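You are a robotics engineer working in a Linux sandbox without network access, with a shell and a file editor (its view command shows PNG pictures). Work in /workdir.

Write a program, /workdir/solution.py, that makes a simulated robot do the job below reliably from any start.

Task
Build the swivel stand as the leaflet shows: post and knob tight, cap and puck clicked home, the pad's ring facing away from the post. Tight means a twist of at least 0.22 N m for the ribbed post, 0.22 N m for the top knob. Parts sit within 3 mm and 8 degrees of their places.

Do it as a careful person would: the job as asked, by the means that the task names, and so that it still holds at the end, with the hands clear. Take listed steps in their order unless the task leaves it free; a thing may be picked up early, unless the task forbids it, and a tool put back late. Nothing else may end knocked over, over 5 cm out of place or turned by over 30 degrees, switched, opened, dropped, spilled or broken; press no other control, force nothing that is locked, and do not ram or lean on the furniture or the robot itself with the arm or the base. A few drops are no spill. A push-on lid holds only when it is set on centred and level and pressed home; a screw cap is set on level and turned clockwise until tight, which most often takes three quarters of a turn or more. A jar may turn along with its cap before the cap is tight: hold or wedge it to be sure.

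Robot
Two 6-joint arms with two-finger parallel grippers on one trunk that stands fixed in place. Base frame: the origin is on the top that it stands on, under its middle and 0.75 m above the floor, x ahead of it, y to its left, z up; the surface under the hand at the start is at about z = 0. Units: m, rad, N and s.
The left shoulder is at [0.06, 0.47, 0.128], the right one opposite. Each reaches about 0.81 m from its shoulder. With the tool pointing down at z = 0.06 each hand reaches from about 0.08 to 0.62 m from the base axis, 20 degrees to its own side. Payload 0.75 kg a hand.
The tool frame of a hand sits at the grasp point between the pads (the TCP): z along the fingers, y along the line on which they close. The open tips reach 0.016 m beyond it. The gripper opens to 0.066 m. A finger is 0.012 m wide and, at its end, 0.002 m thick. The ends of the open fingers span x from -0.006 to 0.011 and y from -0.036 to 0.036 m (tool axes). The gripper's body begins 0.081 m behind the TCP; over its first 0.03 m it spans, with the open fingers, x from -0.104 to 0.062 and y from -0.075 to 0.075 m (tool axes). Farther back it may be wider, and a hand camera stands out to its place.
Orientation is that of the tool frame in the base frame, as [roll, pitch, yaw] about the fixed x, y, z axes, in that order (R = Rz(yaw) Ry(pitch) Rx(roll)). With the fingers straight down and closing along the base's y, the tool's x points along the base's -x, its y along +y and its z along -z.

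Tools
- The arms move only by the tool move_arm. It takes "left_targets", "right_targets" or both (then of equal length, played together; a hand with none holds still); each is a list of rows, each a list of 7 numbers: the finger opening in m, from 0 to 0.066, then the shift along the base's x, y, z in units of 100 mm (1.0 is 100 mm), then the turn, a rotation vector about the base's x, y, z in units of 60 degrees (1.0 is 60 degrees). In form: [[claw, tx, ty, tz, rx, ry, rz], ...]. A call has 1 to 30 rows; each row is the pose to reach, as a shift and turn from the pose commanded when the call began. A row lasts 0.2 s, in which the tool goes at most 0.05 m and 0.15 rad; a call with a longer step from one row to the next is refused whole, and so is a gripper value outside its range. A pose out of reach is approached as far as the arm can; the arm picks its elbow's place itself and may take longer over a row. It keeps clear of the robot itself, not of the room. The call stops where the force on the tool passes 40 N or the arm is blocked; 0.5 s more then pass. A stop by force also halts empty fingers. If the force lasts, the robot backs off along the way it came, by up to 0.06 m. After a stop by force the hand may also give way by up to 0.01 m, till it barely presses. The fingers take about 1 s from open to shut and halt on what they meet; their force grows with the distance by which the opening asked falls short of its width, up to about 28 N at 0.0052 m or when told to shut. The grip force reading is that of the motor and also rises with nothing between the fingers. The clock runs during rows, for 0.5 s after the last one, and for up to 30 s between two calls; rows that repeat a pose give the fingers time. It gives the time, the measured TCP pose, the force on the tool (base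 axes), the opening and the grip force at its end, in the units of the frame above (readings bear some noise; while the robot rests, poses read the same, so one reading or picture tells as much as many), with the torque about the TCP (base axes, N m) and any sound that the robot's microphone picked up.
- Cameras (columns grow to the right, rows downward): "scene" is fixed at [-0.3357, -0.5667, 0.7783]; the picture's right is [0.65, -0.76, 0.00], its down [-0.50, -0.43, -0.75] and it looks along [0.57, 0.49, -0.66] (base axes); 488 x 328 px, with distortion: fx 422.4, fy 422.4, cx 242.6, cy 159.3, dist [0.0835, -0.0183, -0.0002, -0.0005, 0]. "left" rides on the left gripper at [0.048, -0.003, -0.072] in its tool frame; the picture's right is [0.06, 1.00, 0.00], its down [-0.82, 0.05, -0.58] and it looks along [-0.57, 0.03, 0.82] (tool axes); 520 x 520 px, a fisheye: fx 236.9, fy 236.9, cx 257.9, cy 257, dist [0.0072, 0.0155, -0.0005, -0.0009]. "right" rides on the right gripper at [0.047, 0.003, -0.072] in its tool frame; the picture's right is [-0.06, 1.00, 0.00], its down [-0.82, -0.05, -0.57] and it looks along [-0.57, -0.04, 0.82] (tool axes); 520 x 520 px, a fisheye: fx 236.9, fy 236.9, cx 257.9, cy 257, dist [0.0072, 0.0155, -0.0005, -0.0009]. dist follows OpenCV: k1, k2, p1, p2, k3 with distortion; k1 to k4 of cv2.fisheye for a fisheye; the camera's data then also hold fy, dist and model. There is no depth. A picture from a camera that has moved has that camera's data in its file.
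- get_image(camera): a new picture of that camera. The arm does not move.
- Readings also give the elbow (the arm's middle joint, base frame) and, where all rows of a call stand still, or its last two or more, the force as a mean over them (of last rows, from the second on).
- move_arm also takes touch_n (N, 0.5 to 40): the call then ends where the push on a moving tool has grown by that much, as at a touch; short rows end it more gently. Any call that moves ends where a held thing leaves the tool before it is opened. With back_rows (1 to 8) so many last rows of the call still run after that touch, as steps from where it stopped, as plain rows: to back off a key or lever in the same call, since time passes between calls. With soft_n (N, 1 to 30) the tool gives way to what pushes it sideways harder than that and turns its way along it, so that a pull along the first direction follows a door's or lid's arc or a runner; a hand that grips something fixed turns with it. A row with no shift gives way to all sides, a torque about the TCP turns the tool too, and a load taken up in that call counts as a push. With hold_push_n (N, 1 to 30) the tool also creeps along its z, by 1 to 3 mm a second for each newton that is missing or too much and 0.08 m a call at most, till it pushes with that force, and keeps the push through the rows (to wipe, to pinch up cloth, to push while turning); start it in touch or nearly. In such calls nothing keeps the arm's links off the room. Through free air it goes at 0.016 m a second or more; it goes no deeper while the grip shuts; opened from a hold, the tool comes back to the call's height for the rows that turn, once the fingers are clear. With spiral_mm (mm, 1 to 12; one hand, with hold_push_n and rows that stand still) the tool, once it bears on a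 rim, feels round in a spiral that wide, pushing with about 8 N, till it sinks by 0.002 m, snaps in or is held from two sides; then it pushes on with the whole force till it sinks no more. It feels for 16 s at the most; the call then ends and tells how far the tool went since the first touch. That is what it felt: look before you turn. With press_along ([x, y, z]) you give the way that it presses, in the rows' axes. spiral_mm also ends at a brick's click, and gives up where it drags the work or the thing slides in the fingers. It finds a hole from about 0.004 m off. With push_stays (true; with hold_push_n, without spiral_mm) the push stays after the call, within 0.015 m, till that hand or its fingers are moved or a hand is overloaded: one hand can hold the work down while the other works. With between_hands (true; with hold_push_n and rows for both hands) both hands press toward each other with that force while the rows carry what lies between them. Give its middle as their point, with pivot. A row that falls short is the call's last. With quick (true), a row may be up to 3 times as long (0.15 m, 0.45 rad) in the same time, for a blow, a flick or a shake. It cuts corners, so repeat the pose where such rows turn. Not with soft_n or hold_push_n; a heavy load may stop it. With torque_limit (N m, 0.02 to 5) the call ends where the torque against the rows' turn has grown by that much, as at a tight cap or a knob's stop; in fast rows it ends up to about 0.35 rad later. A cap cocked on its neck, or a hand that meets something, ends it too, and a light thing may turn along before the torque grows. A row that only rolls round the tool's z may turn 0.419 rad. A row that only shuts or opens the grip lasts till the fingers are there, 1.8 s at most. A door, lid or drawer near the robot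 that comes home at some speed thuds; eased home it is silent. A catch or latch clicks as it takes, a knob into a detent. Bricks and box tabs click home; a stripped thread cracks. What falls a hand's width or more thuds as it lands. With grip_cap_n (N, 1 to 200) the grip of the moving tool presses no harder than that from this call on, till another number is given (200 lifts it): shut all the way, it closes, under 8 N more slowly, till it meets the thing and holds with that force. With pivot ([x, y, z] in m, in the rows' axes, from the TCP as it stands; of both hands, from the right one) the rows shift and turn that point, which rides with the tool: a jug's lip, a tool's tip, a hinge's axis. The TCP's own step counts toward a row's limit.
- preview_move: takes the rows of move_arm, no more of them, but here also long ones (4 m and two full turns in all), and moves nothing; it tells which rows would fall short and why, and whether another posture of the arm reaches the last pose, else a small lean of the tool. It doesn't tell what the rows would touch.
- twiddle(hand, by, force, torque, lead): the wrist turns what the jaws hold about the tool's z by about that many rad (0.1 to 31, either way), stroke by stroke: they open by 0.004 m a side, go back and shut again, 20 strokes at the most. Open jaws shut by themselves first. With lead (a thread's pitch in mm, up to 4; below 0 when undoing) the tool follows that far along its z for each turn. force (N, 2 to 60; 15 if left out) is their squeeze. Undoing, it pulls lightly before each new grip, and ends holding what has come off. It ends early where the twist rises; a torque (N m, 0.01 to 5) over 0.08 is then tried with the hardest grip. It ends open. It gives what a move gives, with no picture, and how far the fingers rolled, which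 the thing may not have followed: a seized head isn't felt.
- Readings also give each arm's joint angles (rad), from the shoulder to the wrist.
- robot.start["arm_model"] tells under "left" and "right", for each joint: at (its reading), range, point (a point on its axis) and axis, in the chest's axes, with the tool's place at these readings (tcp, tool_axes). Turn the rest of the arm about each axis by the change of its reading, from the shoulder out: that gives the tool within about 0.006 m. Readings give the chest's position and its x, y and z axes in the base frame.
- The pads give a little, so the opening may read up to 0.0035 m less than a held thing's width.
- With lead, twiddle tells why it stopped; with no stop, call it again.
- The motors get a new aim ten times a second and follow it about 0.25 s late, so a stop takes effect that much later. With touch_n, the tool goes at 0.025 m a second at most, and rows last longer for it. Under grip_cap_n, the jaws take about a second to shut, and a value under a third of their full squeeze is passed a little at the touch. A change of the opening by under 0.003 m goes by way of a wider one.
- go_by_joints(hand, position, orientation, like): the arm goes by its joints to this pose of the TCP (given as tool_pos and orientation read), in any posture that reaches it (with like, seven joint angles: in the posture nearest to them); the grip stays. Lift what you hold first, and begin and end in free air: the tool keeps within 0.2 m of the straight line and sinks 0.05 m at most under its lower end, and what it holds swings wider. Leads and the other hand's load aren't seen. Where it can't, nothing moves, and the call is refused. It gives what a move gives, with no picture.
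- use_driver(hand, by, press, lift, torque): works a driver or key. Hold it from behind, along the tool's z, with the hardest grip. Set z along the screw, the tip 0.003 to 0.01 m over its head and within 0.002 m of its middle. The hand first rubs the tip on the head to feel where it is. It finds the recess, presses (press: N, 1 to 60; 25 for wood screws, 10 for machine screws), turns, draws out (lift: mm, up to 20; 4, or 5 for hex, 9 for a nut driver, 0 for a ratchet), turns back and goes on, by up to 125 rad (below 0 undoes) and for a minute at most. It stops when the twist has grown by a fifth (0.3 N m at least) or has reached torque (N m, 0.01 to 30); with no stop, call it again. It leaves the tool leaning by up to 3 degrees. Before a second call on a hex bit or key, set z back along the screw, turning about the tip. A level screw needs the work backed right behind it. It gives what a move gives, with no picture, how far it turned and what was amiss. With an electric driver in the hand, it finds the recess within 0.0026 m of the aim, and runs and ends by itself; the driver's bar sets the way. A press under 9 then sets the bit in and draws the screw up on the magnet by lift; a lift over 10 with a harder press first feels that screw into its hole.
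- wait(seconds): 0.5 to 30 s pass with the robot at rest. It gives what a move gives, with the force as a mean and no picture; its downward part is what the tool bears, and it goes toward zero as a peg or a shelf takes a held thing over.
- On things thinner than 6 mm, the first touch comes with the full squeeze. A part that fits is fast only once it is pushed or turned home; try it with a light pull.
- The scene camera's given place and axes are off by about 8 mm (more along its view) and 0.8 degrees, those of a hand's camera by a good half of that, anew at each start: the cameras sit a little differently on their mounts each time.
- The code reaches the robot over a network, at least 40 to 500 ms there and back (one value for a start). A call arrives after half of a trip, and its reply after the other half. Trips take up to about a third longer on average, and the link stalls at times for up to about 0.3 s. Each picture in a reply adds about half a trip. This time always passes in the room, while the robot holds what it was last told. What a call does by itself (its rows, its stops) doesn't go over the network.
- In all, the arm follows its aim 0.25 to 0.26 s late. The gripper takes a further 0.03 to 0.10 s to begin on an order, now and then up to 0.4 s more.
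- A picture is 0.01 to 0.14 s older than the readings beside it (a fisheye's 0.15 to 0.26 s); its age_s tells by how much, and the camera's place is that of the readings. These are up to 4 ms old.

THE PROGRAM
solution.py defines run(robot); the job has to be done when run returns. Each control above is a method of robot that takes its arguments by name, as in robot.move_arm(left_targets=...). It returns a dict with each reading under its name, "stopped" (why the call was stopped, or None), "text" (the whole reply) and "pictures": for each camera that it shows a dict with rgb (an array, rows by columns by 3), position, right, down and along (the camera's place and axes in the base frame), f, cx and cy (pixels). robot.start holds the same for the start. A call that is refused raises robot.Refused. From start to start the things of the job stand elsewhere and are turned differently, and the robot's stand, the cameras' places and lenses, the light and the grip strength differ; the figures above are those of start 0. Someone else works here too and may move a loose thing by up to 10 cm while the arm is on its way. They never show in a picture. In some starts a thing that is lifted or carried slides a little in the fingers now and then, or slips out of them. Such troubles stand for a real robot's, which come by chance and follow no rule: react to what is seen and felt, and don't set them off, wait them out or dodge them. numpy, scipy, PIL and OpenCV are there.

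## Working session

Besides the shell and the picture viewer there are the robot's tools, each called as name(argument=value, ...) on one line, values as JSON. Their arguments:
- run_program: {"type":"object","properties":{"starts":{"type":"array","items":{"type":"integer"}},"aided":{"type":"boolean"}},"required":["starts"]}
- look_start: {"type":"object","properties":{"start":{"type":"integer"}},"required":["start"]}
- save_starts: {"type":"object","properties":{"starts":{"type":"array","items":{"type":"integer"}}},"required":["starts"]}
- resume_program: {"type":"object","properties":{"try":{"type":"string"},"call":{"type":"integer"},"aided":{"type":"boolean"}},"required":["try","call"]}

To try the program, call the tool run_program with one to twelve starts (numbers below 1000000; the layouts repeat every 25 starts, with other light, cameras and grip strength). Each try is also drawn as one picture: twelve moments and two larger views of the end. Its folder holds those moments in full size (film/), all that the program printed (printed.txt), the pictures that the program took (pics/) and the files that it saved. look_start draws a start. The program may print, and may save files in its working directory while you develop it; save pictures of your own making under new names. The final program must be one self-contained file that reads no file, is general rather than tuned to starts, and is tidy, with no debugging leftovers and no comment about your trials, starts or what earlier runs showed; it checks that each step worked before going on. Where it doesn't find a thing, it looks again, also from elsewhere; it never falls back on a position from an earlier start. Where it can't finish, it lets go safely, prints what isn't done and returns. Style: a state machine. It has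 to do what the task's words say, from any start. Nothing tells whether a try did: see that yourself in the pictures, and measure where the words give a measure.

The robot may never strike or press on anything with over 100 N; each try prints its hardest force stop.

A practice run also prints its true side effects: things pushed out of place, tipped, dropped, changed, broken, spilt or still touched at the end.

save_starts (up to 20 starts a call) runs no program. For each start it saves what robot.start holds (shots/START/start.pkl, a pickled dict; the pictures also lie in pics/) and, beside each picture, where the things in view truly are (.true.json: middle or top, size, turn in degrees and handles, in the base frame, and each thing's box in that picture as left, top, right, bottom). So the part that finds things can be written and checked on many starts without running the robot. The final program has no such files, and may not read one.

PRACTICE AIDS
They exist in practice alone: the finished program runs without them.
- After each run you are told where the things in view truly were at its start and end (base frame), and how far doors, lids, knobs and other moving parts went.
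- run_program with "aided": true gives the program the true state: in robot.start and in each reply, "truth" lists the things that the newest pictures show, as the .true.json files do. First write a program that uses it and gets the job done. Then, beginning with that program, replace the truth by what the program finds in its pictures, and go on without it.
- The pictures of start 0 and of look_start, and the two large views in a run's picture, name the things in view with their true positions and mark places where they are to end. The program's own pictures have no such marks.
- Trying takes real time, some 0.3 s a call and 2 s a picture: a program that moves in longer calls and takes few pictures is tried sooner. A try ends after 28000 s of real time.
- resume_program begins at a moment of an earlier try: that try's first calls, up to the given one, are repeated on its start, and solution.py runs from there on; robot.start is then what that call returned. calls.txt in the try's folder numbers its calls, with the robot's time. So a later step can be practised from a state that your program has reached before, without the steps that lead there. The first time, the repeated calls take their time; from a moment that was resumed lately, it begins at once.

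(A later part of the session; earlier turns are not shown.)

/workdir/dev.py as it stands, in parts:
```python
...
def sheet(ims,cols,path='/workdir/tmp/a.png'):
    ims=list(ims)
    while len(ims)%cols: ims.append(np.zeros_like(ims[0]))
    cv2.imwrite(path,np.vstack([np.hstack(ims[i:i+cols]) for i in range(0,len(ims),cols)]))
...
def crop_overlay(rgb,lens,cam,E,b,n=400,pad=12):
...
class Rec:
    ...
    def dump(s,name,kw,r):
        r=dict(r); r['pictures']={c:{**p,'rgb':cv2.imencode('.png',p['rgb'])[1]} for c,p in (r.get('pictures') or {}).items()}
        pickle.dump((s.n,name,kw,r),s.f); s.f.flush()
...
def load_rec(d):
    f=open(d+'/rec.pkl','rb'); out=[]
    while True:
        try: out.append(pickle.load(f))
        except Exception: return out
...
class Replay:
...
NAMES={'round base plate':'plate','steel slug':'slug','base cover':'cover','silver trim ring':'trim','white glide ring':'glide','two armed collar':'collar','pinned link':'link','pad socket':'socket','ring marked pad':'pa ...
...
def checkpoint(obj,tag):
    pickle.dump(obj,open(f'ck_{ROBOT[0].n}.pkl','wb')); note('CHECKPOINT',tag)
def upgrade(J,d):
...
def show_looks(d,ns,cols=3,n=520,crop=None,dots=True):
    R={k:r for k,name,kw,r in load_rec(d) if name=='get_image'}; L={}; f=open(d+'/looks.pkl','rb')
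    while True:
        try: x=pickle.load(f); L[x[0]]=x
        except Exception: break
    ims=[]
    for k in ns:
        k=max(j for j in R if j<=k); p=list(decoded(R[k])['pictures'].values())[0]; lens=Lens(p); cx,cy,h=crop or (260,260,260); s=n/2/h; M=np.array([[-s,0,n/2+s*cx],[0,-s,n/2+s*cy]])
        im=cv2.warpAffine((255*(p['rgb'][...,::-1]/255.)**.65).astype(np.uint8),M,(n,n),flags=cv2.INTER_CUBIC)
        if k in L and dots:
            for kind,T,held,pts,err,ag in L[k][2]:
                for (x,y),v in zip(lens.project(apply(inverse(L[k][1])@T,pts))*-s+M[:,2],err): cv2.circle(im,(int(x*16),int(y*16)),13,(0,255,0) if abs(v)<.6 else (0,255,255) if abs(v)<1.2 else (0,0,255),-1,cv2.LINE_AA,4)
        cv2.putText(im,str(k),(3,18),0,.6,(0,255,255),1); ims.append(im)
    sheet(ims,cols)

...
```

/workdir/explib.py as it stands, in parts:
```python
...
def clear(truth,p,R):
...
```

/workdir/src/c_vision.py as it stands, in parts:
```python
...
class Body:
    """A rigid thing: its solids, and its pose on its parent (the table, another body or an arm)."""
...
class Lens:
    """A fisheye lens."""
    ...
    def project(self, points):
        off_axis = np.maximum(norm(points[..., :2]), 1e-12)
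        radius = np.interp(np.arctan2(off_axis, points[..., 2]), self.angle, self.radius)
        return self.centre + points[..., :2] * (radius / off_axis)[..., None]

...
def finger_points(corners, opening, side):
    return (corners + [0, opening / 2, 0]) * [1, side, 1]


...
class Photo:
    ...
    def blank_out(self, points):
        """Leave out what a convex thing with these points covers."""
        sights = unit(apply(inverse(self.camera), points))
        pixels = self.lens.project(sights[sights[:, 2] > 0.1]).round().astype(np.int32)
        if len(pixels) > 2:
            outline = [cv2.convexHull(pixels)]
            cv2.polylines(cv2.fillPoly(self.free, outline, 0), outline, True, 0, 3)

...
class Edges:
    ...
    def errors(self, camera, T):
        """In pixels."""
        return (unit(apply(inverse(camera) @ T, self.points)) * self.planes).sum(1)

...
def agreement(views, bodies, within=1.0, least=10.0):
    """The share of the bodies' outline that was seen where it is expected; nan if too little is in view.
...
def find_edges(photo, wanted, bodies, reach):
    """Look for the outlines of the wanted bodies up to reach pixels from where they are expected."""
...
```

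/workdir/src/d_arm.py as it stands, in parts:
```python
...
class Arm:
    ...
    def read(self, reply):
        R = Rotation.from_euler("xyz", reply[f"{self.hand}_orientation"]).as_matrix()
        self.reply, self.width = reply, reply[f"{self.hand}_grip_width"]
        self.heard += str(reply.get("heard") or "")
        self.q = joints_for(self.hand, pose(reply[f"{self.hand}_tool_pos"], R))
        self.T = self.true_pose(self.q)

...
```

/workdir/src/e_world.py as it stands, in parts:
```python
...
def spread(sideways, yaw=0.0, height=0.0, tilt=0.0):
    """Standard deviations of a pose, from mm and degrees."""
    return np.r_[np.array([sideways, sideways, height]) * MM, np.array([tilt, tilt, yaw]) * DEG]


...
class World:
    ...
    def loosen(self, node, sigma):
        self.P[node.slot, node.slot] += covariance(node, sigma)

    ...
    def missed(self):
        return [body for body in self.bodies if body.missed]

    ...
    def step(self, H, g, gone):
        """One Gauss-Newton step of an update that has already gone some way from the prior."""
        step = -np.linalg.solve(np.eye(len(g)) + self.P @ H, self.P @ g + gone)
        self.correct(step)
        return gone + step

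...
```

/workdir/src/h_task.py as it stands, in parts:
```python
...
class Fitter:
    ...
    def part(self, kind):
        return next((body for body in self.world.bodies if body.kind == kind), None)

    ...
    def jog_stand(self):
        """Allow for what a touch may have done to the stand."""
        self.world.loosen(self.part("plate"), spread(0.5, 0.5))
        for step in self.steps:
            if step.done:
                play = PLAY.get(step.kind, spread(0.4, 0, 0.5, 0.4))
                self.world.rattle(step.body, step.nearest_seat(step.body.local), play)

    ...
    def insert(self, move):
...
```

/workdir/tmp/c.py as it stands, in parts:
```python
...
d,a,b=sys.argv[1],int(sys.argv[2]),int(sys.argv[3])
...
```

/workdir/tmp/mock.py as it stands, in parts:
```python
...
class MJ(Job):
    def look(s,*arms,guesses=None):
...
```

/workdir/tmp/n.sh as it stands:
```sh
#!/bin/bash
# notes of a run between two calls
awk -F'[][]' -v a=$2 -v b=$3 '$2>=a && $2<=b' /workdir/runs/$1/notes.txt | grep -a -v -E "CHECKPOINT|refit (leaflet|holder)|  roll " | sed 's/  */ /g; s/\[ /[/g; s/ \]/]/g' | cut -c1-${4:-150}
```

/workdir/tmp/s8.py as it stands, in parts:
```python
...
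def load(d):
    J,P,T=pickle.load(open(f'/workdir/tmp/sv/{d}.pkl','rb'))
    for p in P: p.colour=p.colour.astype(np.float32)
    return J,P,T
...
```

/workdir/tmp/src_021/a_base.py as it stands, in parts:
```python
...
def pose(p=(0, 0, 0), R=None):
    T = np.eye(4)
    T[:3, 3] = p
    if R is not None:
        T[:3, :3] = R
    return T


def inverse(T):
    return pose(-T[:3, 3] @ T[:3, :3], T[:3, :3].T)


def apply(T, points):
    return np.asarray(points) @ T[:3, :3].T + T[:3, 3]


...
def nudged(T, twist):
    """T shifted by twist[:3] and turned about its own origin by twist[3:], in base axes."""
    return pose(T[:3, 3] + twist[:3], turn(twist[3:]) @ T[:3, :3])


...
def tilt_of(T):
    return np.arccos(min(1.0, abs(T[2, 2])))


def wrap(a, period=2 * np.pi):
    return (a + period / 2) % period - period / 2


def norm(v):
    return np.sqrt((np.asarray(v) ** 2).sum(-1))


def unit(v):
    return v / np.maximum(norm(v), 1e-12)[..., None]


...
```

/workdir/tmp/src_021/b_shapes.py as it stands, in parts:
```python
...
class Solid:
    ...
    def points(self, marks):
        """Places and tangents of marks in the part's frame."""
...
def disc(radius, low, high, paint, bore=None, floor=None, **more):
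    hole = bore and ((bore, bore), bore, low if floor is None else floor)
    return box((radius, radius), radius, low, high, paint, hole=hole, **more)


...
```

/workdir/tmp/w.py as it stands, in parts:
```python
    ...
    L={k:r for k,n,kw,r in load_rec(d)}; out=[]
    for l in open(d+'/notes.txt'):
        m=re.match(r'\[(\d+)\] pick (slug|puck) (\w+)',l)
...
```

View /workdir/tmp/a.png

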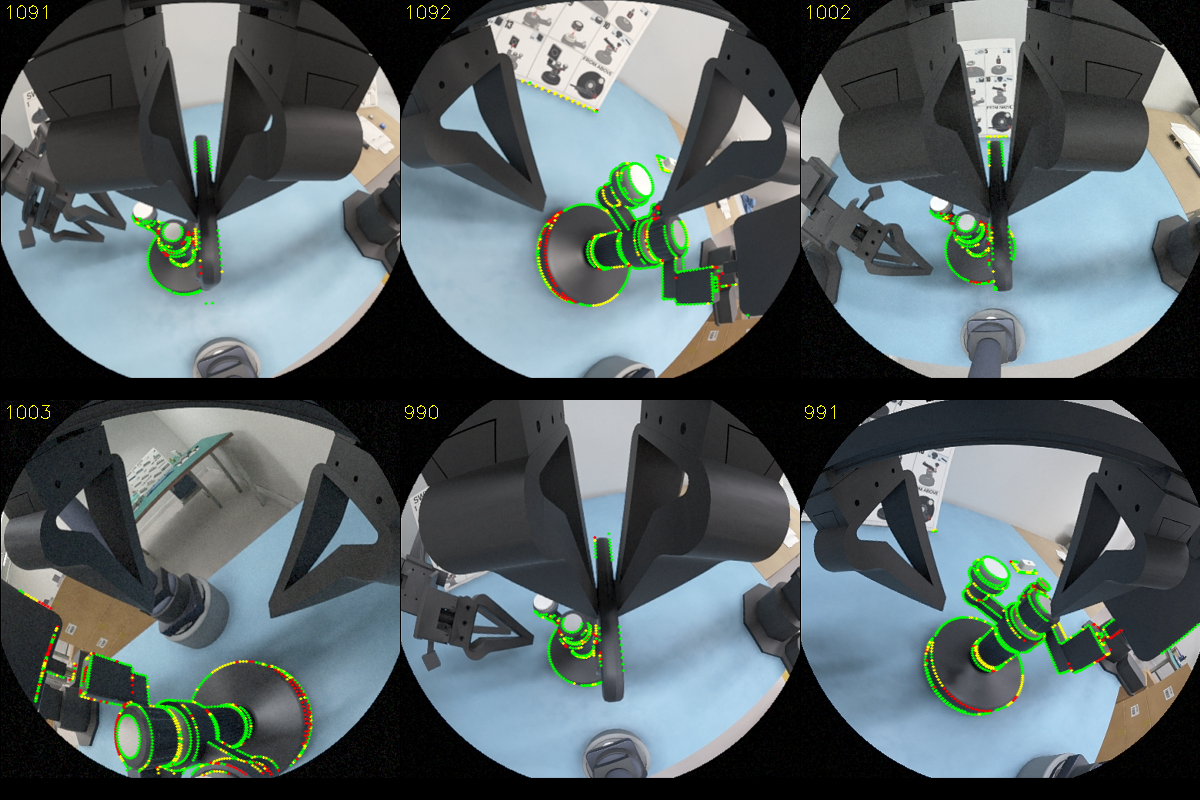

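```bash
cd /workdir; export OPENBLAS_NUM_THREADS=1; cat tmp/c.py; python3 tmp/c.py 022_start111 1226 1237 pad socket | cut -c1-200; python3 - <<'E'
import sys; sys.path.insert(0,'/workdir')
from dev import *
ims=[]
for s,k in ((105,None),(108,None),(112,None),(116,None),(111,1218),(111,1229)):
    d=f'runs/022_start{s}'
    if k is None:
        L=open(d+'/notes.txt').read(); L=L[L.rindex('pick pad'):]; k=int(re.findall(r'\[(\d+)\] +look',L)[1])
    f=open(d+'/looks.pkl','rb')
    while True:
        x=pickle.load(f)
        if x[0]==k: break
    T=[b[1] for b in x[2] if b[0]=='socket'][0]; lens=Lens(load_rec(d)[0][3]['pictures']['left']); u=lens.project(apply(inverse(x[1])@T,.04*UP))
    show_looks(d,[k],1,400,(u[0],u[1],60),False); ims.append(cv2.imread('tmp/a.png'))
sheet(ims,3)
E
```

```text
import sys; sys.path.insert(0,'/workdir')
from dev import *
# calls a..b of a run with the truth of some kinds
d,a,b=sys.argv[1],int(sys.argv[2]),int(sys.argv[3])
for k,name,kw,r in load_rec('runs/'+d):
    if a<=k<=b:
        h=kw.get('camera') or kw.get('hand') or [x for x in HANDS if x+'_targets' in kw][0]
        s=f'{k} {name[:4]} {h[0]} '
        if name!='get_image': s+=f"t{r['clock']:.0f} {(np.array(r[h+'_tool_pos'])*1e3).round(1).tolist()} F{r[h+'_force']} Tz{r[h+'_torque'][2]} w{r[h+'_grip_width']*1e3:.1f}/{r[h+'_grasp_force']} "
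        print(s,*[(NAMES[t['name']],t['centre'],t['yaw'],t['tilt']) for t in r.get('truth') or [] if NAMES.get(t['name']) in sys.argv[4:]])
1226 move r t1928 [131.3, -24.0, 268.1] F[0.0, -4.2, -3.4] Tz-0.08 w7.0/24.3  ('socket', [0.139, -0.031, 0.138], 161.0, 1) ('pad', [0.135, -0.032, 0.214], -18.0, 2)
1227 move r t1930 [131.4, -23.0, 264.8] F[-0.8, -5.8, -2.9] Tz-0.03 w7.0/23.9  ('socket', [0.139, -0.03, 0.138], 161.0, 1) ('pad', [0.135, -0.031, 0.211], -18.0, 2)
1228 get_ r  ('socket', [0.139, -0.03, 0.138], 161.0, 1) ('pad', [0.135, -0.031, 0.211], -18.0, 2)
1229 get_ l  ('socket', [0.139, -0.03, 0.138], 161.0, 1) ('pad', [0.135, -0.031, 0.211], -18.0, 2)
1230 move r t1933 [132.1, -19.3, 251.3] F[-1.0, -5.9, -2.9] Tz0.03 w7.0/23.8  ('socket', [0.138, -0.03, 0.136], 161.0, 5) ('pad', [0.136, -0.029, 0.197], -18.0, 1)
1231 get_ r  ('socket', [0.138, -0.03, 0.136], 161.0, 5) ('pad', [0.136, -0.029, 0.197], -18.0, 1)
1232 get_ l  ('socket', [0.138, -0.03, 0.136], 161.0, 5) ('pad', [0.136, -0.029, 0.197], -18.0, 1)
1233 move r t1939 [131.9, -19.5, 251.2] F[0.0, -0.7, -2.3] Tz-0.02 w7.0/23.4  ('socket', [0.138, -0.03, 0.136], 161.0, 6) ('pad', [0.136, -0.03, 0.197], -18.0, 1)
1234 move r t1940 [132.3, -19.0, 251.4] F[0.6, 2.7, 0.2] Tz0.09 w19.0/0.0  ('socket', [0.138, -0.03, 0.135], 161.0, 3) ('pad', [0.135, -0.031, 0.194], -18.0, 4)
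1235 move r t1943 [131.9, -19.9, 285.9] F[-0.4, -2.9, -2.4] Tz-0.03 w19.0/0.1  ('socket', [0.138, -0.03, 0.135], 161.0, 4) ('pad', [0.135, -0.031, 0.193], -18.0, 4)
1236 get_ r  ('socket', [0.138, -0.03, 0.135], 161.0, 4) ('pad', [0.135, -0.031, 0.193], -18.0, 4)
1237 get_ l  ('socket', [0.138, -0.03, 0.135], 161.0, 4) ('pad', [0.135, -0.031, 0.193], -18.0, 4)
```

View /workdir/tmp/a.png

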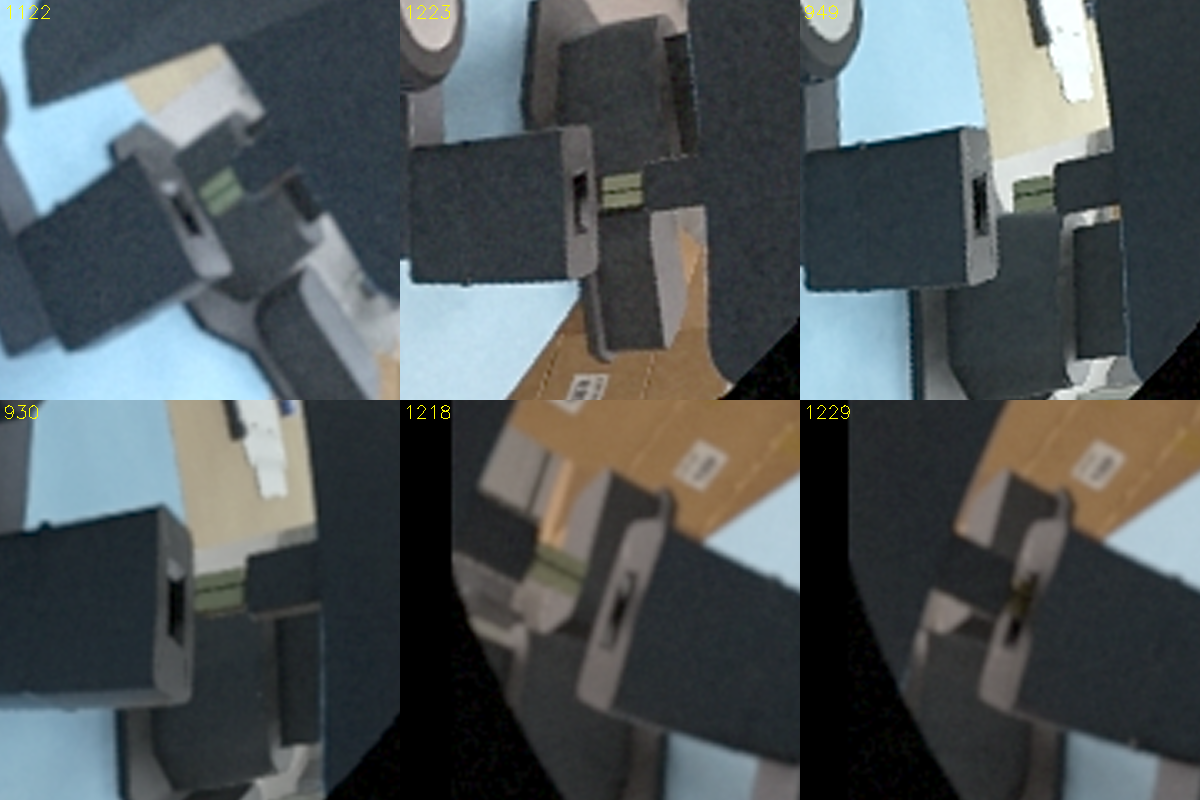

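```bash
cd /workdir; export OPENBLAS_NUM_THREADS=1; python3 - <<'E'
import json,glob
S={}
for f in glob.glob('/workdir/shots/*/pics/*.true.json'):
    for t in json.load(open(f))['things']: S.setdefault(t['name'],t.get('size'))
print(S)
E
cat > tmp/coll.py <<'E'
import sys; sys.path.insert(0,'/workdir')
from dev import *
from types import SimpleNamespace as NS
class Shot(Photo):
    camera=None
def looks(d):
    f=open(d+'/looks.pkl','rb')
    while True:
        try: yield pickle.load(f)
        except Exception: return
def shot(x):
    p=Shot(cv2.imdecode(x['png'],1),NS(q=None,lens=x['lens'],mount=x['mount'],width=x['width'])); p.camera=x['cam']
    if x['mate'] is not None:
        for pts in [HAND_BODY]+[finger_points(FINGER_BODY,x['mw'],s) for s in (1,-1)]: p.blank_out(apply(x['mate'],pts))
    return p
if __name__=='__main__':
  rng=np.random.default_rng(0); D={k:[] for k in SHAPES}
  for d in sorted(glob.glob(f'runs/{sys.argv[1]}_*')):
    J=pickle.load(open(d+'/ck_37.pkl','rb')); A={a.hand:a for a in J.arms}; R={}; W={}
    for k,n,kw,r in load_rec(d):
        if n=='get_image': R[k]=(kw['camera'],r['pictures'][kw['camera']]['rgb'],dict(W))
        else: W={h:r[h+'_grip_width'] for h in HANDS}
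    L={x[0]:x for x in looks(d) if x[0]>40}; C={}
    for k,(_,cam,B) in L.items():
        h,png,W=R[k]; o=HANDS[h=='left']; m=[L[j][1]@inverse(A[o].mount) for j in (k-1,k+1) if j in L and R[j][0]==o]
        for i,(kind,T,held,pts,err,ag) in enumerate(B):
            v=cam[:3,3]-T[:3,3]
            if len(pts)>18 and norm(v)<.31 and ag and ag>.42:
                C.setdefault((kind,held,unit(v)[2]>.7,norm(v)<.16),[]).append(dict(d=d,k=k,png=png,lens=A[h].lens,mount=A[h].mount,width=W[h],mw=W[o],mate=m[0] if m else None,cam=cam,i=i,B=[b[:3] for b in B]))
    for key,xs in C.items(): D[key[0]]+=[xs[i] for i in rng.permutation(len(xs))[:2]]
  for k in D: pickle.dump(D[k],open(f'tmp/sv/shape_{k}.pk','wb'))
  print({k:len(v) for k,v in D.items()})
E
python3 tmp/coll.py 022
cat > tmp/fit2.py <<'E'
import sys; sys.path.insert(0,'/workdir/tmp')
from coll import *
def fit(kind,text,its=6,show=None,sig=(0.6,1.5,0.8,1.0),pick=lambda x:True):
    "numbers marked with ~ are fitted"
    th=np.array([float(v) for v in re.findall(r'~(-?[\d.]+)',text)]); th0=th.copy()
    def txt(th,f='{:.5f}'): it=iter(th); return re.sub(r'~-?[\d.]+',lambda m:f.format(next(it)),text)
    X=[x for x in pickle.load(open(f'/workdir/tmp/sv/shape_{kind}.pk','rb')) if pick(x)]; C=np.diag(spread(*sig)**2); Ci=np.linalg.inv(C)
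    for x in X:
        x['p']=shot(x); B=[Body(k,SHAPES[k],T) for k,T,h in x['B']]; x['b']=B[x['i']]; x['near']=[b for b in B if norm(b.T[:2,3]-x['b'].T[:2,3])<.15]; x['gone']=np.zeros(6)
    for it in range(its):
        S=eval(txt(th)); Ss=[eval(txt(th+d)) for d in np.eye(len(th))*.01]; HH=np.eye(len(th))/4; gg=(th-th0)/4; reach=4 if it<2 else 2.5; ag=[]
        for x in X:
            b,cam=x['b'],x['cam']; b.solids=S; x['E']=find_edges(x['p'],[b],x['near'],reach); e=x['E'][b]; ag.append(agreement({x['p']:x['E']},[b],least=0)); x['ag']=ag[-1]
            def pts(S):
                P=np.zeros((len(e.codes),3))
                for i,h in set(map(tuple,e.codes[:,5:].astype(int))):
                    m=(e.codes[:,5]==i)&(e.codes[:,6]==h); P[m]=(S[i].hole if h else S[i]).points(e.codes[m,:5])[0]
                return P
            r=e.errors(cam,b.T); Js=np.array([(replace(e,points=pts(s)).errors(cam,b.T)-r)/.01 for s in Ss]).T.reshape(len(r),len(th))
            Jp=np.array([(e.errors(cam,nudged(b.T,d))-r)/1e-5 for d in np.eye(6)*1e-5]).T; w=e.weights/(1+(r/(reach/2))**2)**2/.5
            Hi=np.linalg.inv(Jp.T*w@Jp+Ci); Hps=Jp.T*w@Js; gp=Jp.T*w@r+Ci@x['gone']; x['s']=Hi,Hps,gp
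            HH=HH+Js.T*w@Js-Hps.T@Hi@Hps; gg=gg+Js.T*w@r-Hps.T@Hi@gp
        if it==its-1: break
        dth=-np.linalg.solve(HH,gg)*(it>0); th=th+dth
        for x in X: Hi,Hps,gp=x['s']; s=-Hi@(gp+Hps@dth); x['gone']+=s; x['b'].local=nudged(x['b'].local,s)
    print(kind,txt(th,'{:.2f}'),'| ag',np.percentile(ag,[5,25,50]),'dz',round(np.mean([x['gone'][2] for x in X])*1e3,2),flush=True)
    return X
def view(X,n=12,size=300,key=None):
    X=sorted(X,key=key or (lambda x:x['ag'])); X=[X[i] for i in np.linspace(0,len(X)-1,n).astype(int)]
    return [crop_overlay(x['p'].rgb,x['lens'],x['cam'],x['E'],x['b'],size,6) for x in X]
E
cat > tmp/f1.py <<'E'
from fit2 import *
ims=[]
ims+=view(fit('slug','[disc(~13.45,~0,~13.3,STEEL)]'),4)
ims+=view(fit('puck','[disc(~13.9,~0,~11.3,WHITE)]'),4)
ims+=view(fit('cap','[disc(~8.7,~0,~10.1,RED)]'),4)
ims+=view(fit('cradle','[disc(~17.85, ~16.9, ~25.3, DARK, bore=~14.3, floor=21.5), disc(~10.5, ~0, 16.9, DARK)]'),4)
sheet(ims,4)
E
cd tmp; time python3 f1.py
```

```text
{'round base plate': [0.132, 0.132, 0.06], 'steel slug': [0.028, 0.028, 0.014], 'base cover': [0.132, 0.132, 0.034], 'silver trim ring': [0.042, 0.04, 0.008], 'white glide ring': [0.039, 0.037, 0.008], 'two armed collar': [0.079, 0.1, 0.034], 'pinned link': [0.11, 0.021, 0.028], 'pad socket': [0.032, 0.02, 0.036], 'ring marked pad': [0.086, 0.008, 0.123], 'watch cradle': [0.036, 0.036, 0.026], 'ribbed post': [0.039, 0.039, 0.086], 'top knob': [0.038, 0.038, 0.02]}
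{'plate': 80, 'slug': 97, 'cover': 99, 'trim': 100, 'post': 103, 'glide': 108, 'collar': 105, 'knob': 109, 'cradle': 119, 'link': 105, 'puck': 103, 'cap': 81, 'socket': 86, 'pad': 76, 'holder': 0, 'leaflet': 0}
slug [disc(13.64,0.17,12.93,STEEL)] | ag [0.57 0.71 0.79] dz -0.0
puck [disc(13.91,-0.04,11.29,WHITE)] | ag [0.59 0.82 0.93] dz -0.0
cap [disc(8.82,0.03,10.05,RED)] | ag [0.61 0.87 0.95] dz -0.0
cradle [disc(17.84, 17.02, 25.19, DARK, bore=13.99, floor=21.5), disc(10.54, 0.20, 16.9, DARK)] | ag [0.57 0.74 0.82] dz 0.0
real	0m11.880s
user	0m11.224s
sys	0m0.652s
```

View /workdir/tmp/a.png

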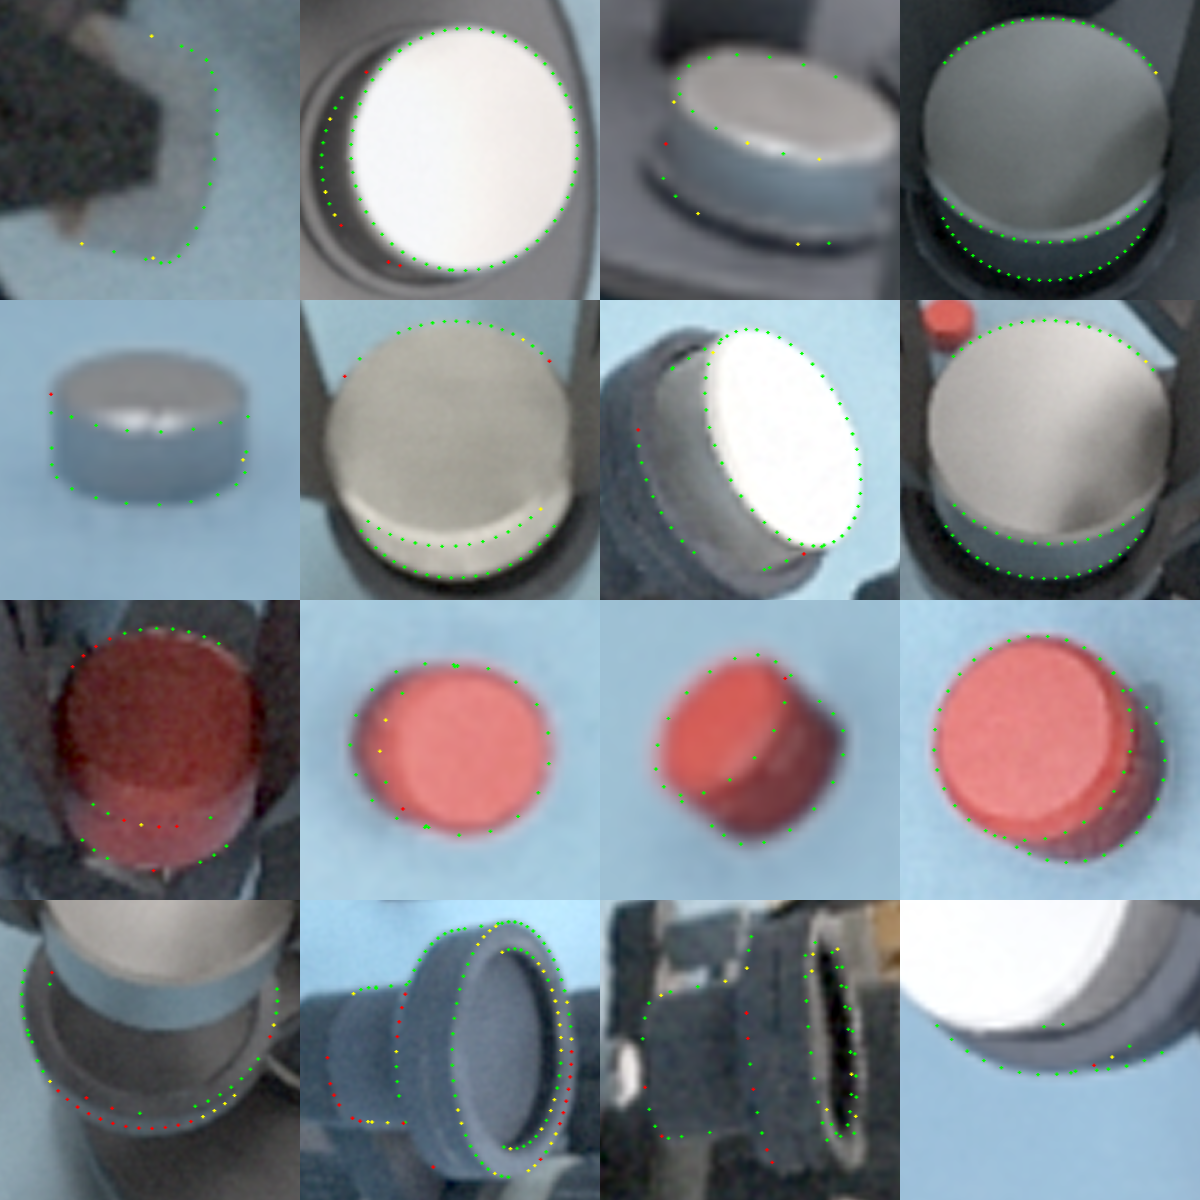

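```bash
cd /workdir; export OPENBLAS_NUM_THREADS=1; tmp/n.sh 022_start111 795 906 120 | sed 's/err \[nan nan nan\]//; s/entry 4.0//'; tmp/n.sh 022_start111 1105 1131 120| sed 's/err \[nan nan nan\]//'; tmp/n.sh 022_start111 720 757 130
```

```text
[795] peck [-0.72 -0.36 16.54] [-0.6 -0.46 10.61] entry 15.0 F [-2.2, -4.9, -1.5]
[797] look 0.573 0.696 [-0.54 -0.54 10.3] err [0.5 2.8 1.5] tilt 0.9/1
[798] down [0.28 -0.21 1.34] F [0.8, 0.8, 11.0]
[803] seen 0.679 [0.44 -0.54 0.33 4.45 2.28 -2.33] ([0.181, -0.045, 0.118], [0.102, 0.134], -20.0, 3)
[810] pick puck right lean 0.0 width 0.027 off [-2.08 -3.71 -3.3 9.77 -9.06 -0.74]
[812] in hand 0.717 [-2.47 0.16 -3.72 -6.25 -16.59 -0.33]
[814] watch [38.17 250.83 96.35] [0.44 -0.08 2.06 0.8 1.07 -0.06]
[816] look 0.604 0.714 [-1.02 -0.95 32.66]  tilt 1.0/None
[821] look 0.772 0.651 [0.28 0.56 7.55]  tilt 1.5/None
[826] peck [0.81 2. 8.31] [0.38 0.5 3.32]  F [-1.7, -4.2, 4.4]
[828] look 0.844 0.679 [0.3 0.25 3.26]  tilt 1.5/None
[834] peck [0.88 0.38 9.03] [1.07 -0.31 3.33]  F [-3.8, -9.1, 2.9]
[836] look 0.687 0.648 [0.72 -0.22 3.27]  tilt 0.4/None
[843] peck [-0.14 -0.16 7.03] [0.39 -1.04 3.32]  F [-3.9, -10.0, 1.0]
[845] look 0.642 0.625 [0.59 -0.7 3.36]  tilt 0.3/None
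[849] peck [-0.3 -1.3 6.12] [0.43 -0.21 3.52]  F [-1.1, -3.9, 2.8]
[851] look 0.732 0.7 [0.24 -0.51 3.48]  tilt 0.2/None
[857] peck [-1.46 -1.12 6.04] [-1.07 -0.51 3.35]  F [-2.1, -5.1, 0.2]
[859] look 0.749 0.68 [-0.5 -0.48 3.45]  tilt 0.6/None
[869] peck [1.14 1.17 9.86] [0.9 0.28 3.38]  F [-1.0, -5.8, 4.0]
[871] look 0.706 0.644 [0.65 0.08 3.39]  tilt 0.4/None
[878] peck [-0.41 -0.41 6.11] [0.22 0.29 3.7]  F [-3.5, -9.0, -0.1]
[880] look 0.684 0.645 [0.41 0.41 3.65]  tilt 0.5/None
[889] peck [-0.54 -1.75 7.97] [-0.24 -0.7 3.5]  F [-0.9, -2.4, 5.1]
[891] look 0.718 0.616 [-0.01 -0.82 3.57]  tilt 0.5/None
[896] peck [1.03 -0.06 8.35] [1.8 -0.08 3.29]  F [-0.2, -3.4, 3.0]
[898] look 0.657 0.579 [1.48 0.16 3.34]  tilt 0.2/None
[904] peck [-1.23 0.85 8.37] [-1.12 0.24 3.34]  F [-3.4, -10.5, 2.5]
[906] look 0.726 0.682 [-0.64 0.12 3.37]  tilt 0.9/None
[906] SETBACK the puck does not go on
[1106] watch [121.91 155.18 75.82] [0.58 0.45 1.41 0.73 1.4 -0.25]
[1108] look 0.572 0.419 [0.47 3.03 31.36]  tilt 11.7/None
[1113] refit puck 0.449 0.943 [0.42 -0.1 -1.39 -0.91 199.64 0.21]
[1113] look 0.938 0.752 [0.37 1.38 8.96]  tilt 11.6/None
[1123] peck [0.03 -0.96 5.08] [-0.71 -1.1 1.75] entry 4.0 F [-1.6, -4.2, -0.3]
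[1125] look 0.656 0.564 [-0.44 -0.4 1.67]  tilt 1.6/None
[1125] down [-0.44 -0.4 1.67] F [-1.6, -4.2, -0.3]
[1126] TEXT heard: snap
[1126] press 12 150.338 [-1.0, -2.1, 7.8] (None, None, None, None)
[1131] seen 0.928 [0.11 0.19 0.36 0.56 8.75 0.11] (None, None, None, None)
[726] look 0.788 0.629 [0.38 0.02 17.87] err [1.4 4.2 -0.2] tilt 0.6/1
[728] peck [0.54 0.36 10.16] [0.65 0.66 10.16] entry 13.0 F [-1.4, -6.2, -1.6]
[730] look 0.808 0.591 [0.39 0.94 10.23] err [1.4 4.1 0.2] tilt 0.3/2
[731] down [1.14 2.16 11.9] F [2.3, 6.4, 8.8]
[731] SETBACK the cradle sticks on its way down
[739] watch [30.01 195.04 84.82] [0.61 0.04 2.05 0.85 0.9 -0.03]
[741] look 0.622 0.613 [1.23 -0.54 53.84] err [1.4 2.4 0.8] tilt 2.7/2
[748] look 0.596 0.67 [-0.27 -0.97 19.53] err [0.8 3.1 0.5] tilt 0.4/1
[752] peck [-0.02 -0.62 11.82] [-0.09 0.04 9.83] entry 13.0 F [2.5, 2.1, 3.6]
[754] look 0.662 0.741 [-0.01 0.1 9.94] err [1.1 2.2 -0.2] tilt 0.8/0
[755] down [0.03 0.57 -0.12] F [3.8, 8.7, 3.3]
```

```bash
cd /workdir; export OPENBLAS_NUM_THREADS=1; cat > tmp/slide.py <<'E'
import sys; sys.path.insert(0,'/workdir/tmp')
from coll import *
for d in sorted(glob.glob(f'runs/{sys.argv[1]}_*')):
    R={k:(n,kw,r) for k,n,kw,r in load_rec(d)}; out=[]; last=None
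    for k,cam,B in looks(d):
        for kind,T,held,*_ in B:
            tr=[t for t in R[k][2].get('truth') or [] if NAMES.get(t['name'])==kind and norm(np.array(t['centre'])-T[:3,3])<(.02 if kind in('slug','glide') else .09)]
            if held and tr and tr[0]['tilt']>=6 and (last is None or last[0]!=kind or k>last[1]+40): out.append(f"{k}:{kind} {tr[0]['tilt']}/{tilt_of(T)/DEG:.0f}"); last=kind,k
    print(d[-3:],*out)
E
python3 tmp/slide.py 022; cat > tmp/f2.py <<'E'
from fit2 import *
ims=[]
ims+=view(fit('pad','[box((~42.6, ~50.3), ~9.5, ~-3.5, ~3.5, DARK, frame=pose((0, 0, ~72*MM), rx(np.pi / 2))), disc(~23.35, 3.6, 3.8, WHITE, bore=~19.3, frame=pose((0, 0, ~75.7*MM), rx(np.pi / 2)), outlines="top"), box((~5.8, 3.2), 0, ~10, 22, DARK), box((~3.8, 1.2), 0, ~0, 10, DARK)]'),4)
ims+=view(fit('socket','[box((~15.7, ~9.8), ~3, ~0, ~35.8, DARK, hole=((~6.05, ~3.6), 0, 14))]'),4)
ims+=view(fit('link','[box((~10.6, ~10.6), ~7.5, 0, ~15.2, DARK, hole=((~5.05, ~5.05), 0, 0)), box((~44.55, ~8.55), ~1, ~0, ~15.2, DARK, at=(~-54.55, 0)), box((~4.2, ~4.2), 0.5, 15.2, ~25.8, STEEL, at=(~-89.3,0))]'),4)
fit('cover','[disc(~65.4, ~0, ~18.6, DARK), disc(~19.85, 24, ~34, DARK, bore=~11.4, outlines="top")]')
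sheet(ims,4)
E
cd tmp; python3 f2.py
```

```text
105
108 176:slug 22/0 241:slug 6/19
109 167:slug 10/5 216:slug 10/1 264:slug 8/18 468:trim 8/0
110 163:slug 6/9
111 251:trim 7/0
112
114 119:slug 15/17 165:slug 16/2
115
116 110:slug 16/1
117 844:link 6/6 1051:pad 6/6
pad [box((42.15, 50.38), 9.54, -3.80, 3.70, DARK, frame=pose((0, 0, 72.18*MM), rx(np.pi / 2))), disc(23.34, 3.6, 3.8, WHITE, bore=19.41, frame=pose((0, 0, 75.92*MM), rx(np.pi / 2)), outlines="top"), box((4.87, 3.2), 0, 9.78, 22, DARK), box((3.31, 1.2), 0, 0.43, 10, DARK)] | ag [0.48 0.74 0.85] dz -0.01
socket [box((15.85, 9.95), 3.28, 0.02, 35.69, DARK, hole=((6.18, 4.42), 0, 14))] | ag [0.51 0.66 0.79] dz 0.0
link [box((10.86, 10.61), 7.72, 0, 15.35, DARK, hole=((5.14, 5.10), 0, 0)), box((44.56, 8.61), 0.94, 0.40, 14.93, DARK, at=(-54.80, 0)), box((4.48, 4.39), 0.5, 15.2, 25.42, STEEL, at=(-89.46,0))] | ag [0.5  0.67 0.79] dz -0.05
cover [disc(64.97, -1.00, 20.03, DARK), disc(20.02, 24, 33.76, DARK, bore=11.55, outlines="top")] | ag [0.65 0.8  0.89] dz 0.0
```

View /workdir/tmp/a.png

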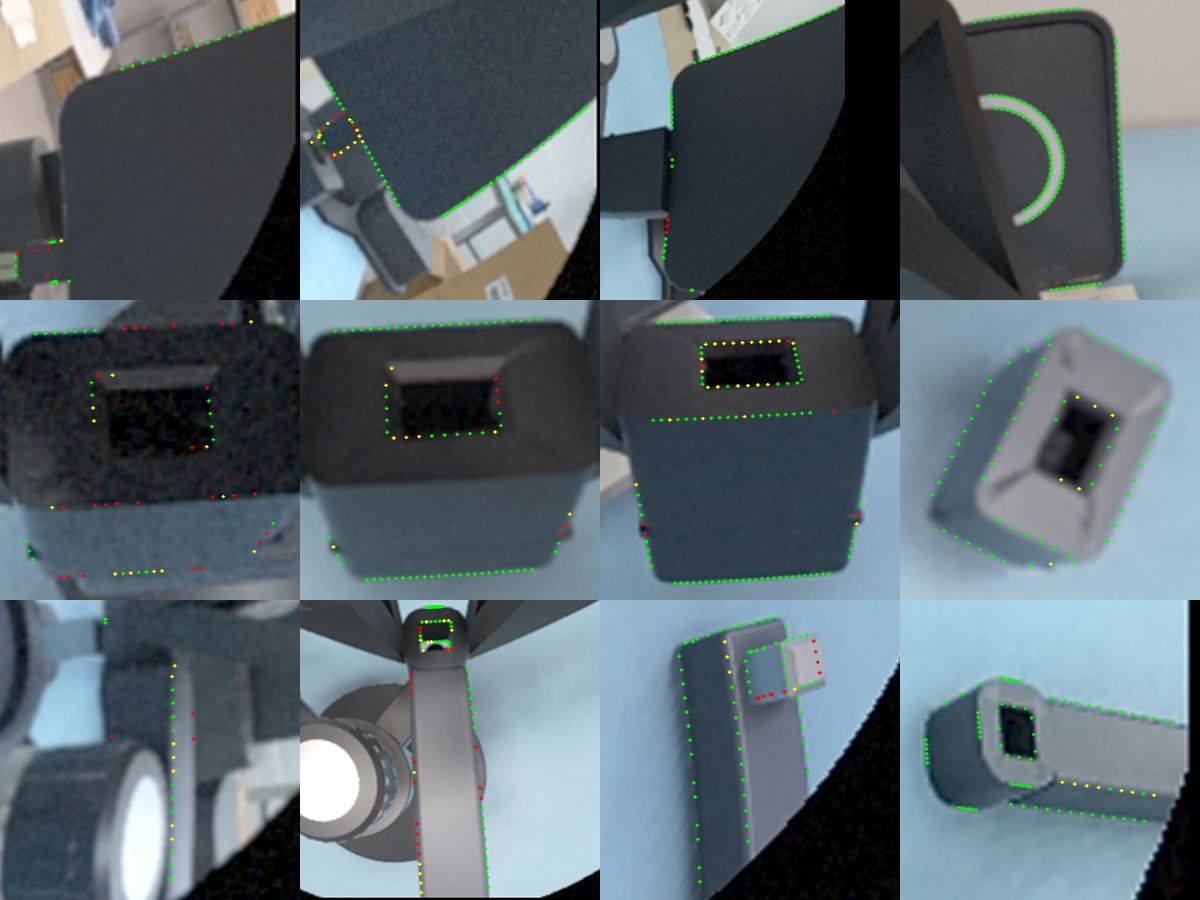

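```bash
cd /workdir; export OPENBLAS_NUM_THREADS=1; cp -r src tmp/src_022; cat > tmp/rp.py <<'E'
# replay the looks of each pick-and-fit offline and score them against the truth
import sys; sys.path.insert(0,'/workdir')
import dev
from dev import *
from multiprocessing import Pool
MID=dict(plate=(0,0,30),slug=(0,0,7),cover=(0,0,17),trim=(0,0,4),glide=(0,0,4),collar=(15.7,3,17),link=(-44.6,0,14),socket=(0,0,18),pad=(0,0,61.5),cradle=(0,0,13),post=(0,0,43),knob=(0,0,10))
def err(b,truth):
    if b.kind not in MID: return np.full(4,np.nan)
    c=apply(b.T,np.array(MID[b.kind])*MM); T=[t for t in truth if NAMES.get(t['name'])==b.kind and norm(c-t['centre'])<.03]
    return np.r_[(c-T[0]['centre'])*1e3,tilt_of(b.T)/DEG-T[0]['tilt']] if T else np.full(4,np.nan)
def episodes(d):
    ck=None; ep=None
    for l in open(d+'/notes.txt'):
        m=re.match(r'\[(\d+)\] +(\S+) (\S+) ?(\S*)',l)
        if not m: continue
        k=int(m[1])
        if m[2]=='CHECKPOINT' and m[3]=='plan': ck=k
        if m[2]=='pick': ep=[ck,m[3],m[4],[(k,'pick')]]
        elif ep and m[2] in('in','look','peck'): ep[3].append((k,m[2]))
        elif ep and (m[2] in('SETBACK','down','set','press')):
            if len(ep[3])>1: yield ep
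            ep=None
def run(d):
    R=Replay(d); out=[]; refits=[]; dev.note=lambda *a: refits.append(a[1]) if 'refit' in a[0] else None
    for ck,kind,hand,ev in episodes(d):
        if kind not in KINDS: continue
        J=pickle.load(open(f'{d}/ck_{ck}.pkl','rb')); W=J.world; arm=J.arms[hand=='right']; step=J.step
        if step is None or step.kind!=kind or W.missed(): continue
        for b in W.bodies: b.solids=SHAPES[b.kind]
        for a in J.arms: a.robot=R
        def at(k):
            hs=[]
            while R.L[k][1]=='get_image': hs.insert(0,J.arms[R.L[k][2]['camera']=='right']); k-=1
            for j in range(ck,k+1):
                for a in J.arms:
                    if a.hand+'_targets' in R.L[j][2]: a.read(R.L[j][3])
            R.n=k; return hs
        k=ev[0][0]; at(k); body=min((b for b in W.bodies if b.kind==kind),key=lambda b:norm(b.T[:2,3]-arm.T[:2,3])); carrier=J.part(step.carrier)
        while R.L[k][1]!='get_image': k-=1
        W.loosen(body,spread(2,2)); J.look(*at(k)); at(ev[0][0]); local=inverse(arm.T)@body.T; local[1,3]-=apply(local,np.array(GRIPS[kind][0].tips)*MM)[1]
        W.put(body,arm,local,spread(1,2,.7,1.5)); slip=2.5
        for k,what in ev[1:12]:
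            if what=='peck': slip=.7; continue
            hs=at(k); refits.clear()
            if what=='look': J.jog_stand(); W.loosen(body,slip*dev.SLIP); slip=.5
            seen=J.look(*hs); T=sum((R.L[k-i][3].get('truth') or [] for i in range(len(hs))),[]); e=err(body,T); e[:3]-=err(carrier,T)[:3]
            if what=='in': e[:3]=np.nan
            local=tilt_of(body.local)/DEG
            out.append((kind,d[-3:],k,e,seen[body],seen[carrier],kind in refits,abs(wrap(local,10)) if kind not in MID else 0))
    return out
KINDS=sys.argv[2].split(',') if len(sys.argv)>2 else list(SHAPES)
if __name__=='__main__':
    exec(os.environ.get('X',''))
    O=sum(Pool(2).map(run,sorted(glob.glob(f'runs/{sys.argv[1]}*')),1),[]); pickle.dump(O,open('tmp/rp.pkl','wb'))
    import warnings; warnings.simplefilter('ignore')
    for kind in KINDS:
        o=[x for x in O if x[0]==kind]
        if o:
            E=np.array([x[3] for x in o]); f=lambda v,p=(50,90,100):'/'.join(f'{x:.2g}' for x in np.nanpercentile(v,p))
            print(f'{kind:7}n{len(o)} xy',f(norm(E[:,:2])),'z',f(E[:,2],(0,50,100)),'tilt',f(abs(E[:,3])),'seen',f([x[4] for x in o],(0,10,50)),'carrier',f([x[5] for x in o],(0,10,50)),'refits',sum(x[6] for x in o))
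E
time python3 tmp/rp.py 022
```

```text
slug   n212 xy 0.69/1.5/3.1 z -3.3/0.48/5.1 tilt 0.66/3.3/16 seen 0.4/0.53/0.72 carrier 0.6/0.7/0.77 refits 29
cover  n61 xy 0.58/1/1.3 z -1.6/-0.46/4.4 tilt 0.33/0.81/1 seen 0.2/0.72/0.81 carrier 0.52/0.61/0.71 refits 1
trim   n69 xy 0.59/1/2.5 z -2.5/-0.22/1.5 tilt 0.6/2.2/8.7 seen 0.51/0.55/0.66 carrier 0.65/0.76/0.84 refits 3
post   n42 xy 0.46/1.1/1.4 z 0.15/0.68/1.5 tilt 0.35/0.63/0.87 seen 0.49/0.57/0.64 carrier 0.73/0.76/0.82 refits 1
glide  n122 xy 0.62/1.2/1.6 z -0.39/0.33/29 tilt 0.63/1.7/3 seen 0.47/0.62/0.71 carrier 0.51/0.63/0.7 refits 0
collar n63 xy 0.7/1.3/2.4 z -0.24/0.49/1.2 tilt 0.29/0.63/0.92 seen 0.56/0.64/0.68 carrier 0.15/0.55/0.66 refits 0
knob   n46 xy 0.73/1.4/1.9 z -0.22/0.7/1.6 tilt 0.41/0.71/0.96 seen 0.75/0.79/0.88 carrier 0.61/0.63/0.68 refits 0
cradle n45 xy 0.66/1.2/1.5 z -0.97/-0.13/0.97 tilt 0.58/1.6/1.8 seen 0.71/0.76/0.82 carrier 0.43/0.6/0.65 refits 0
link   n64 xy 0.87/1.4/7.3 z -1.2/0.27/1.9 tilt 0.72/1.5/1.9 seen 0.39/0.48/0.63 carrier 0.57/0.66/0.73 refits 3
puck   n95 xy nan/nan/nan z nan/nan/nan tilt nan/nan/nan seen 0.11/0.45/0.73 carrier 0.41/0.56/0.68 refits 18
cap    n40 xy nan/nan/nan z nan/nan/nan tilt nan/nan/nan seen 0.26/0.55/0.65 carrier 0.57/0.59/0.73 refits 4
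socket n41 xy 0.82/1.5/2.7 z -1.8/-0.57/2.3 tilt 0.48/1.3/3 seen 0.44/0.51/0.64 carrier 0.48/0.62/0.68 refits 1
pad    n44 xy 1.1/2.4/11 z -9.3/0.42/8.7 tilt 0.5/1.8/19 seen 0.39/0.54/0.7 carrier 0.16/0.34/0.49 refits 4
real	3m29.436s
user	6m12.546s
sys	0m3.415s
```

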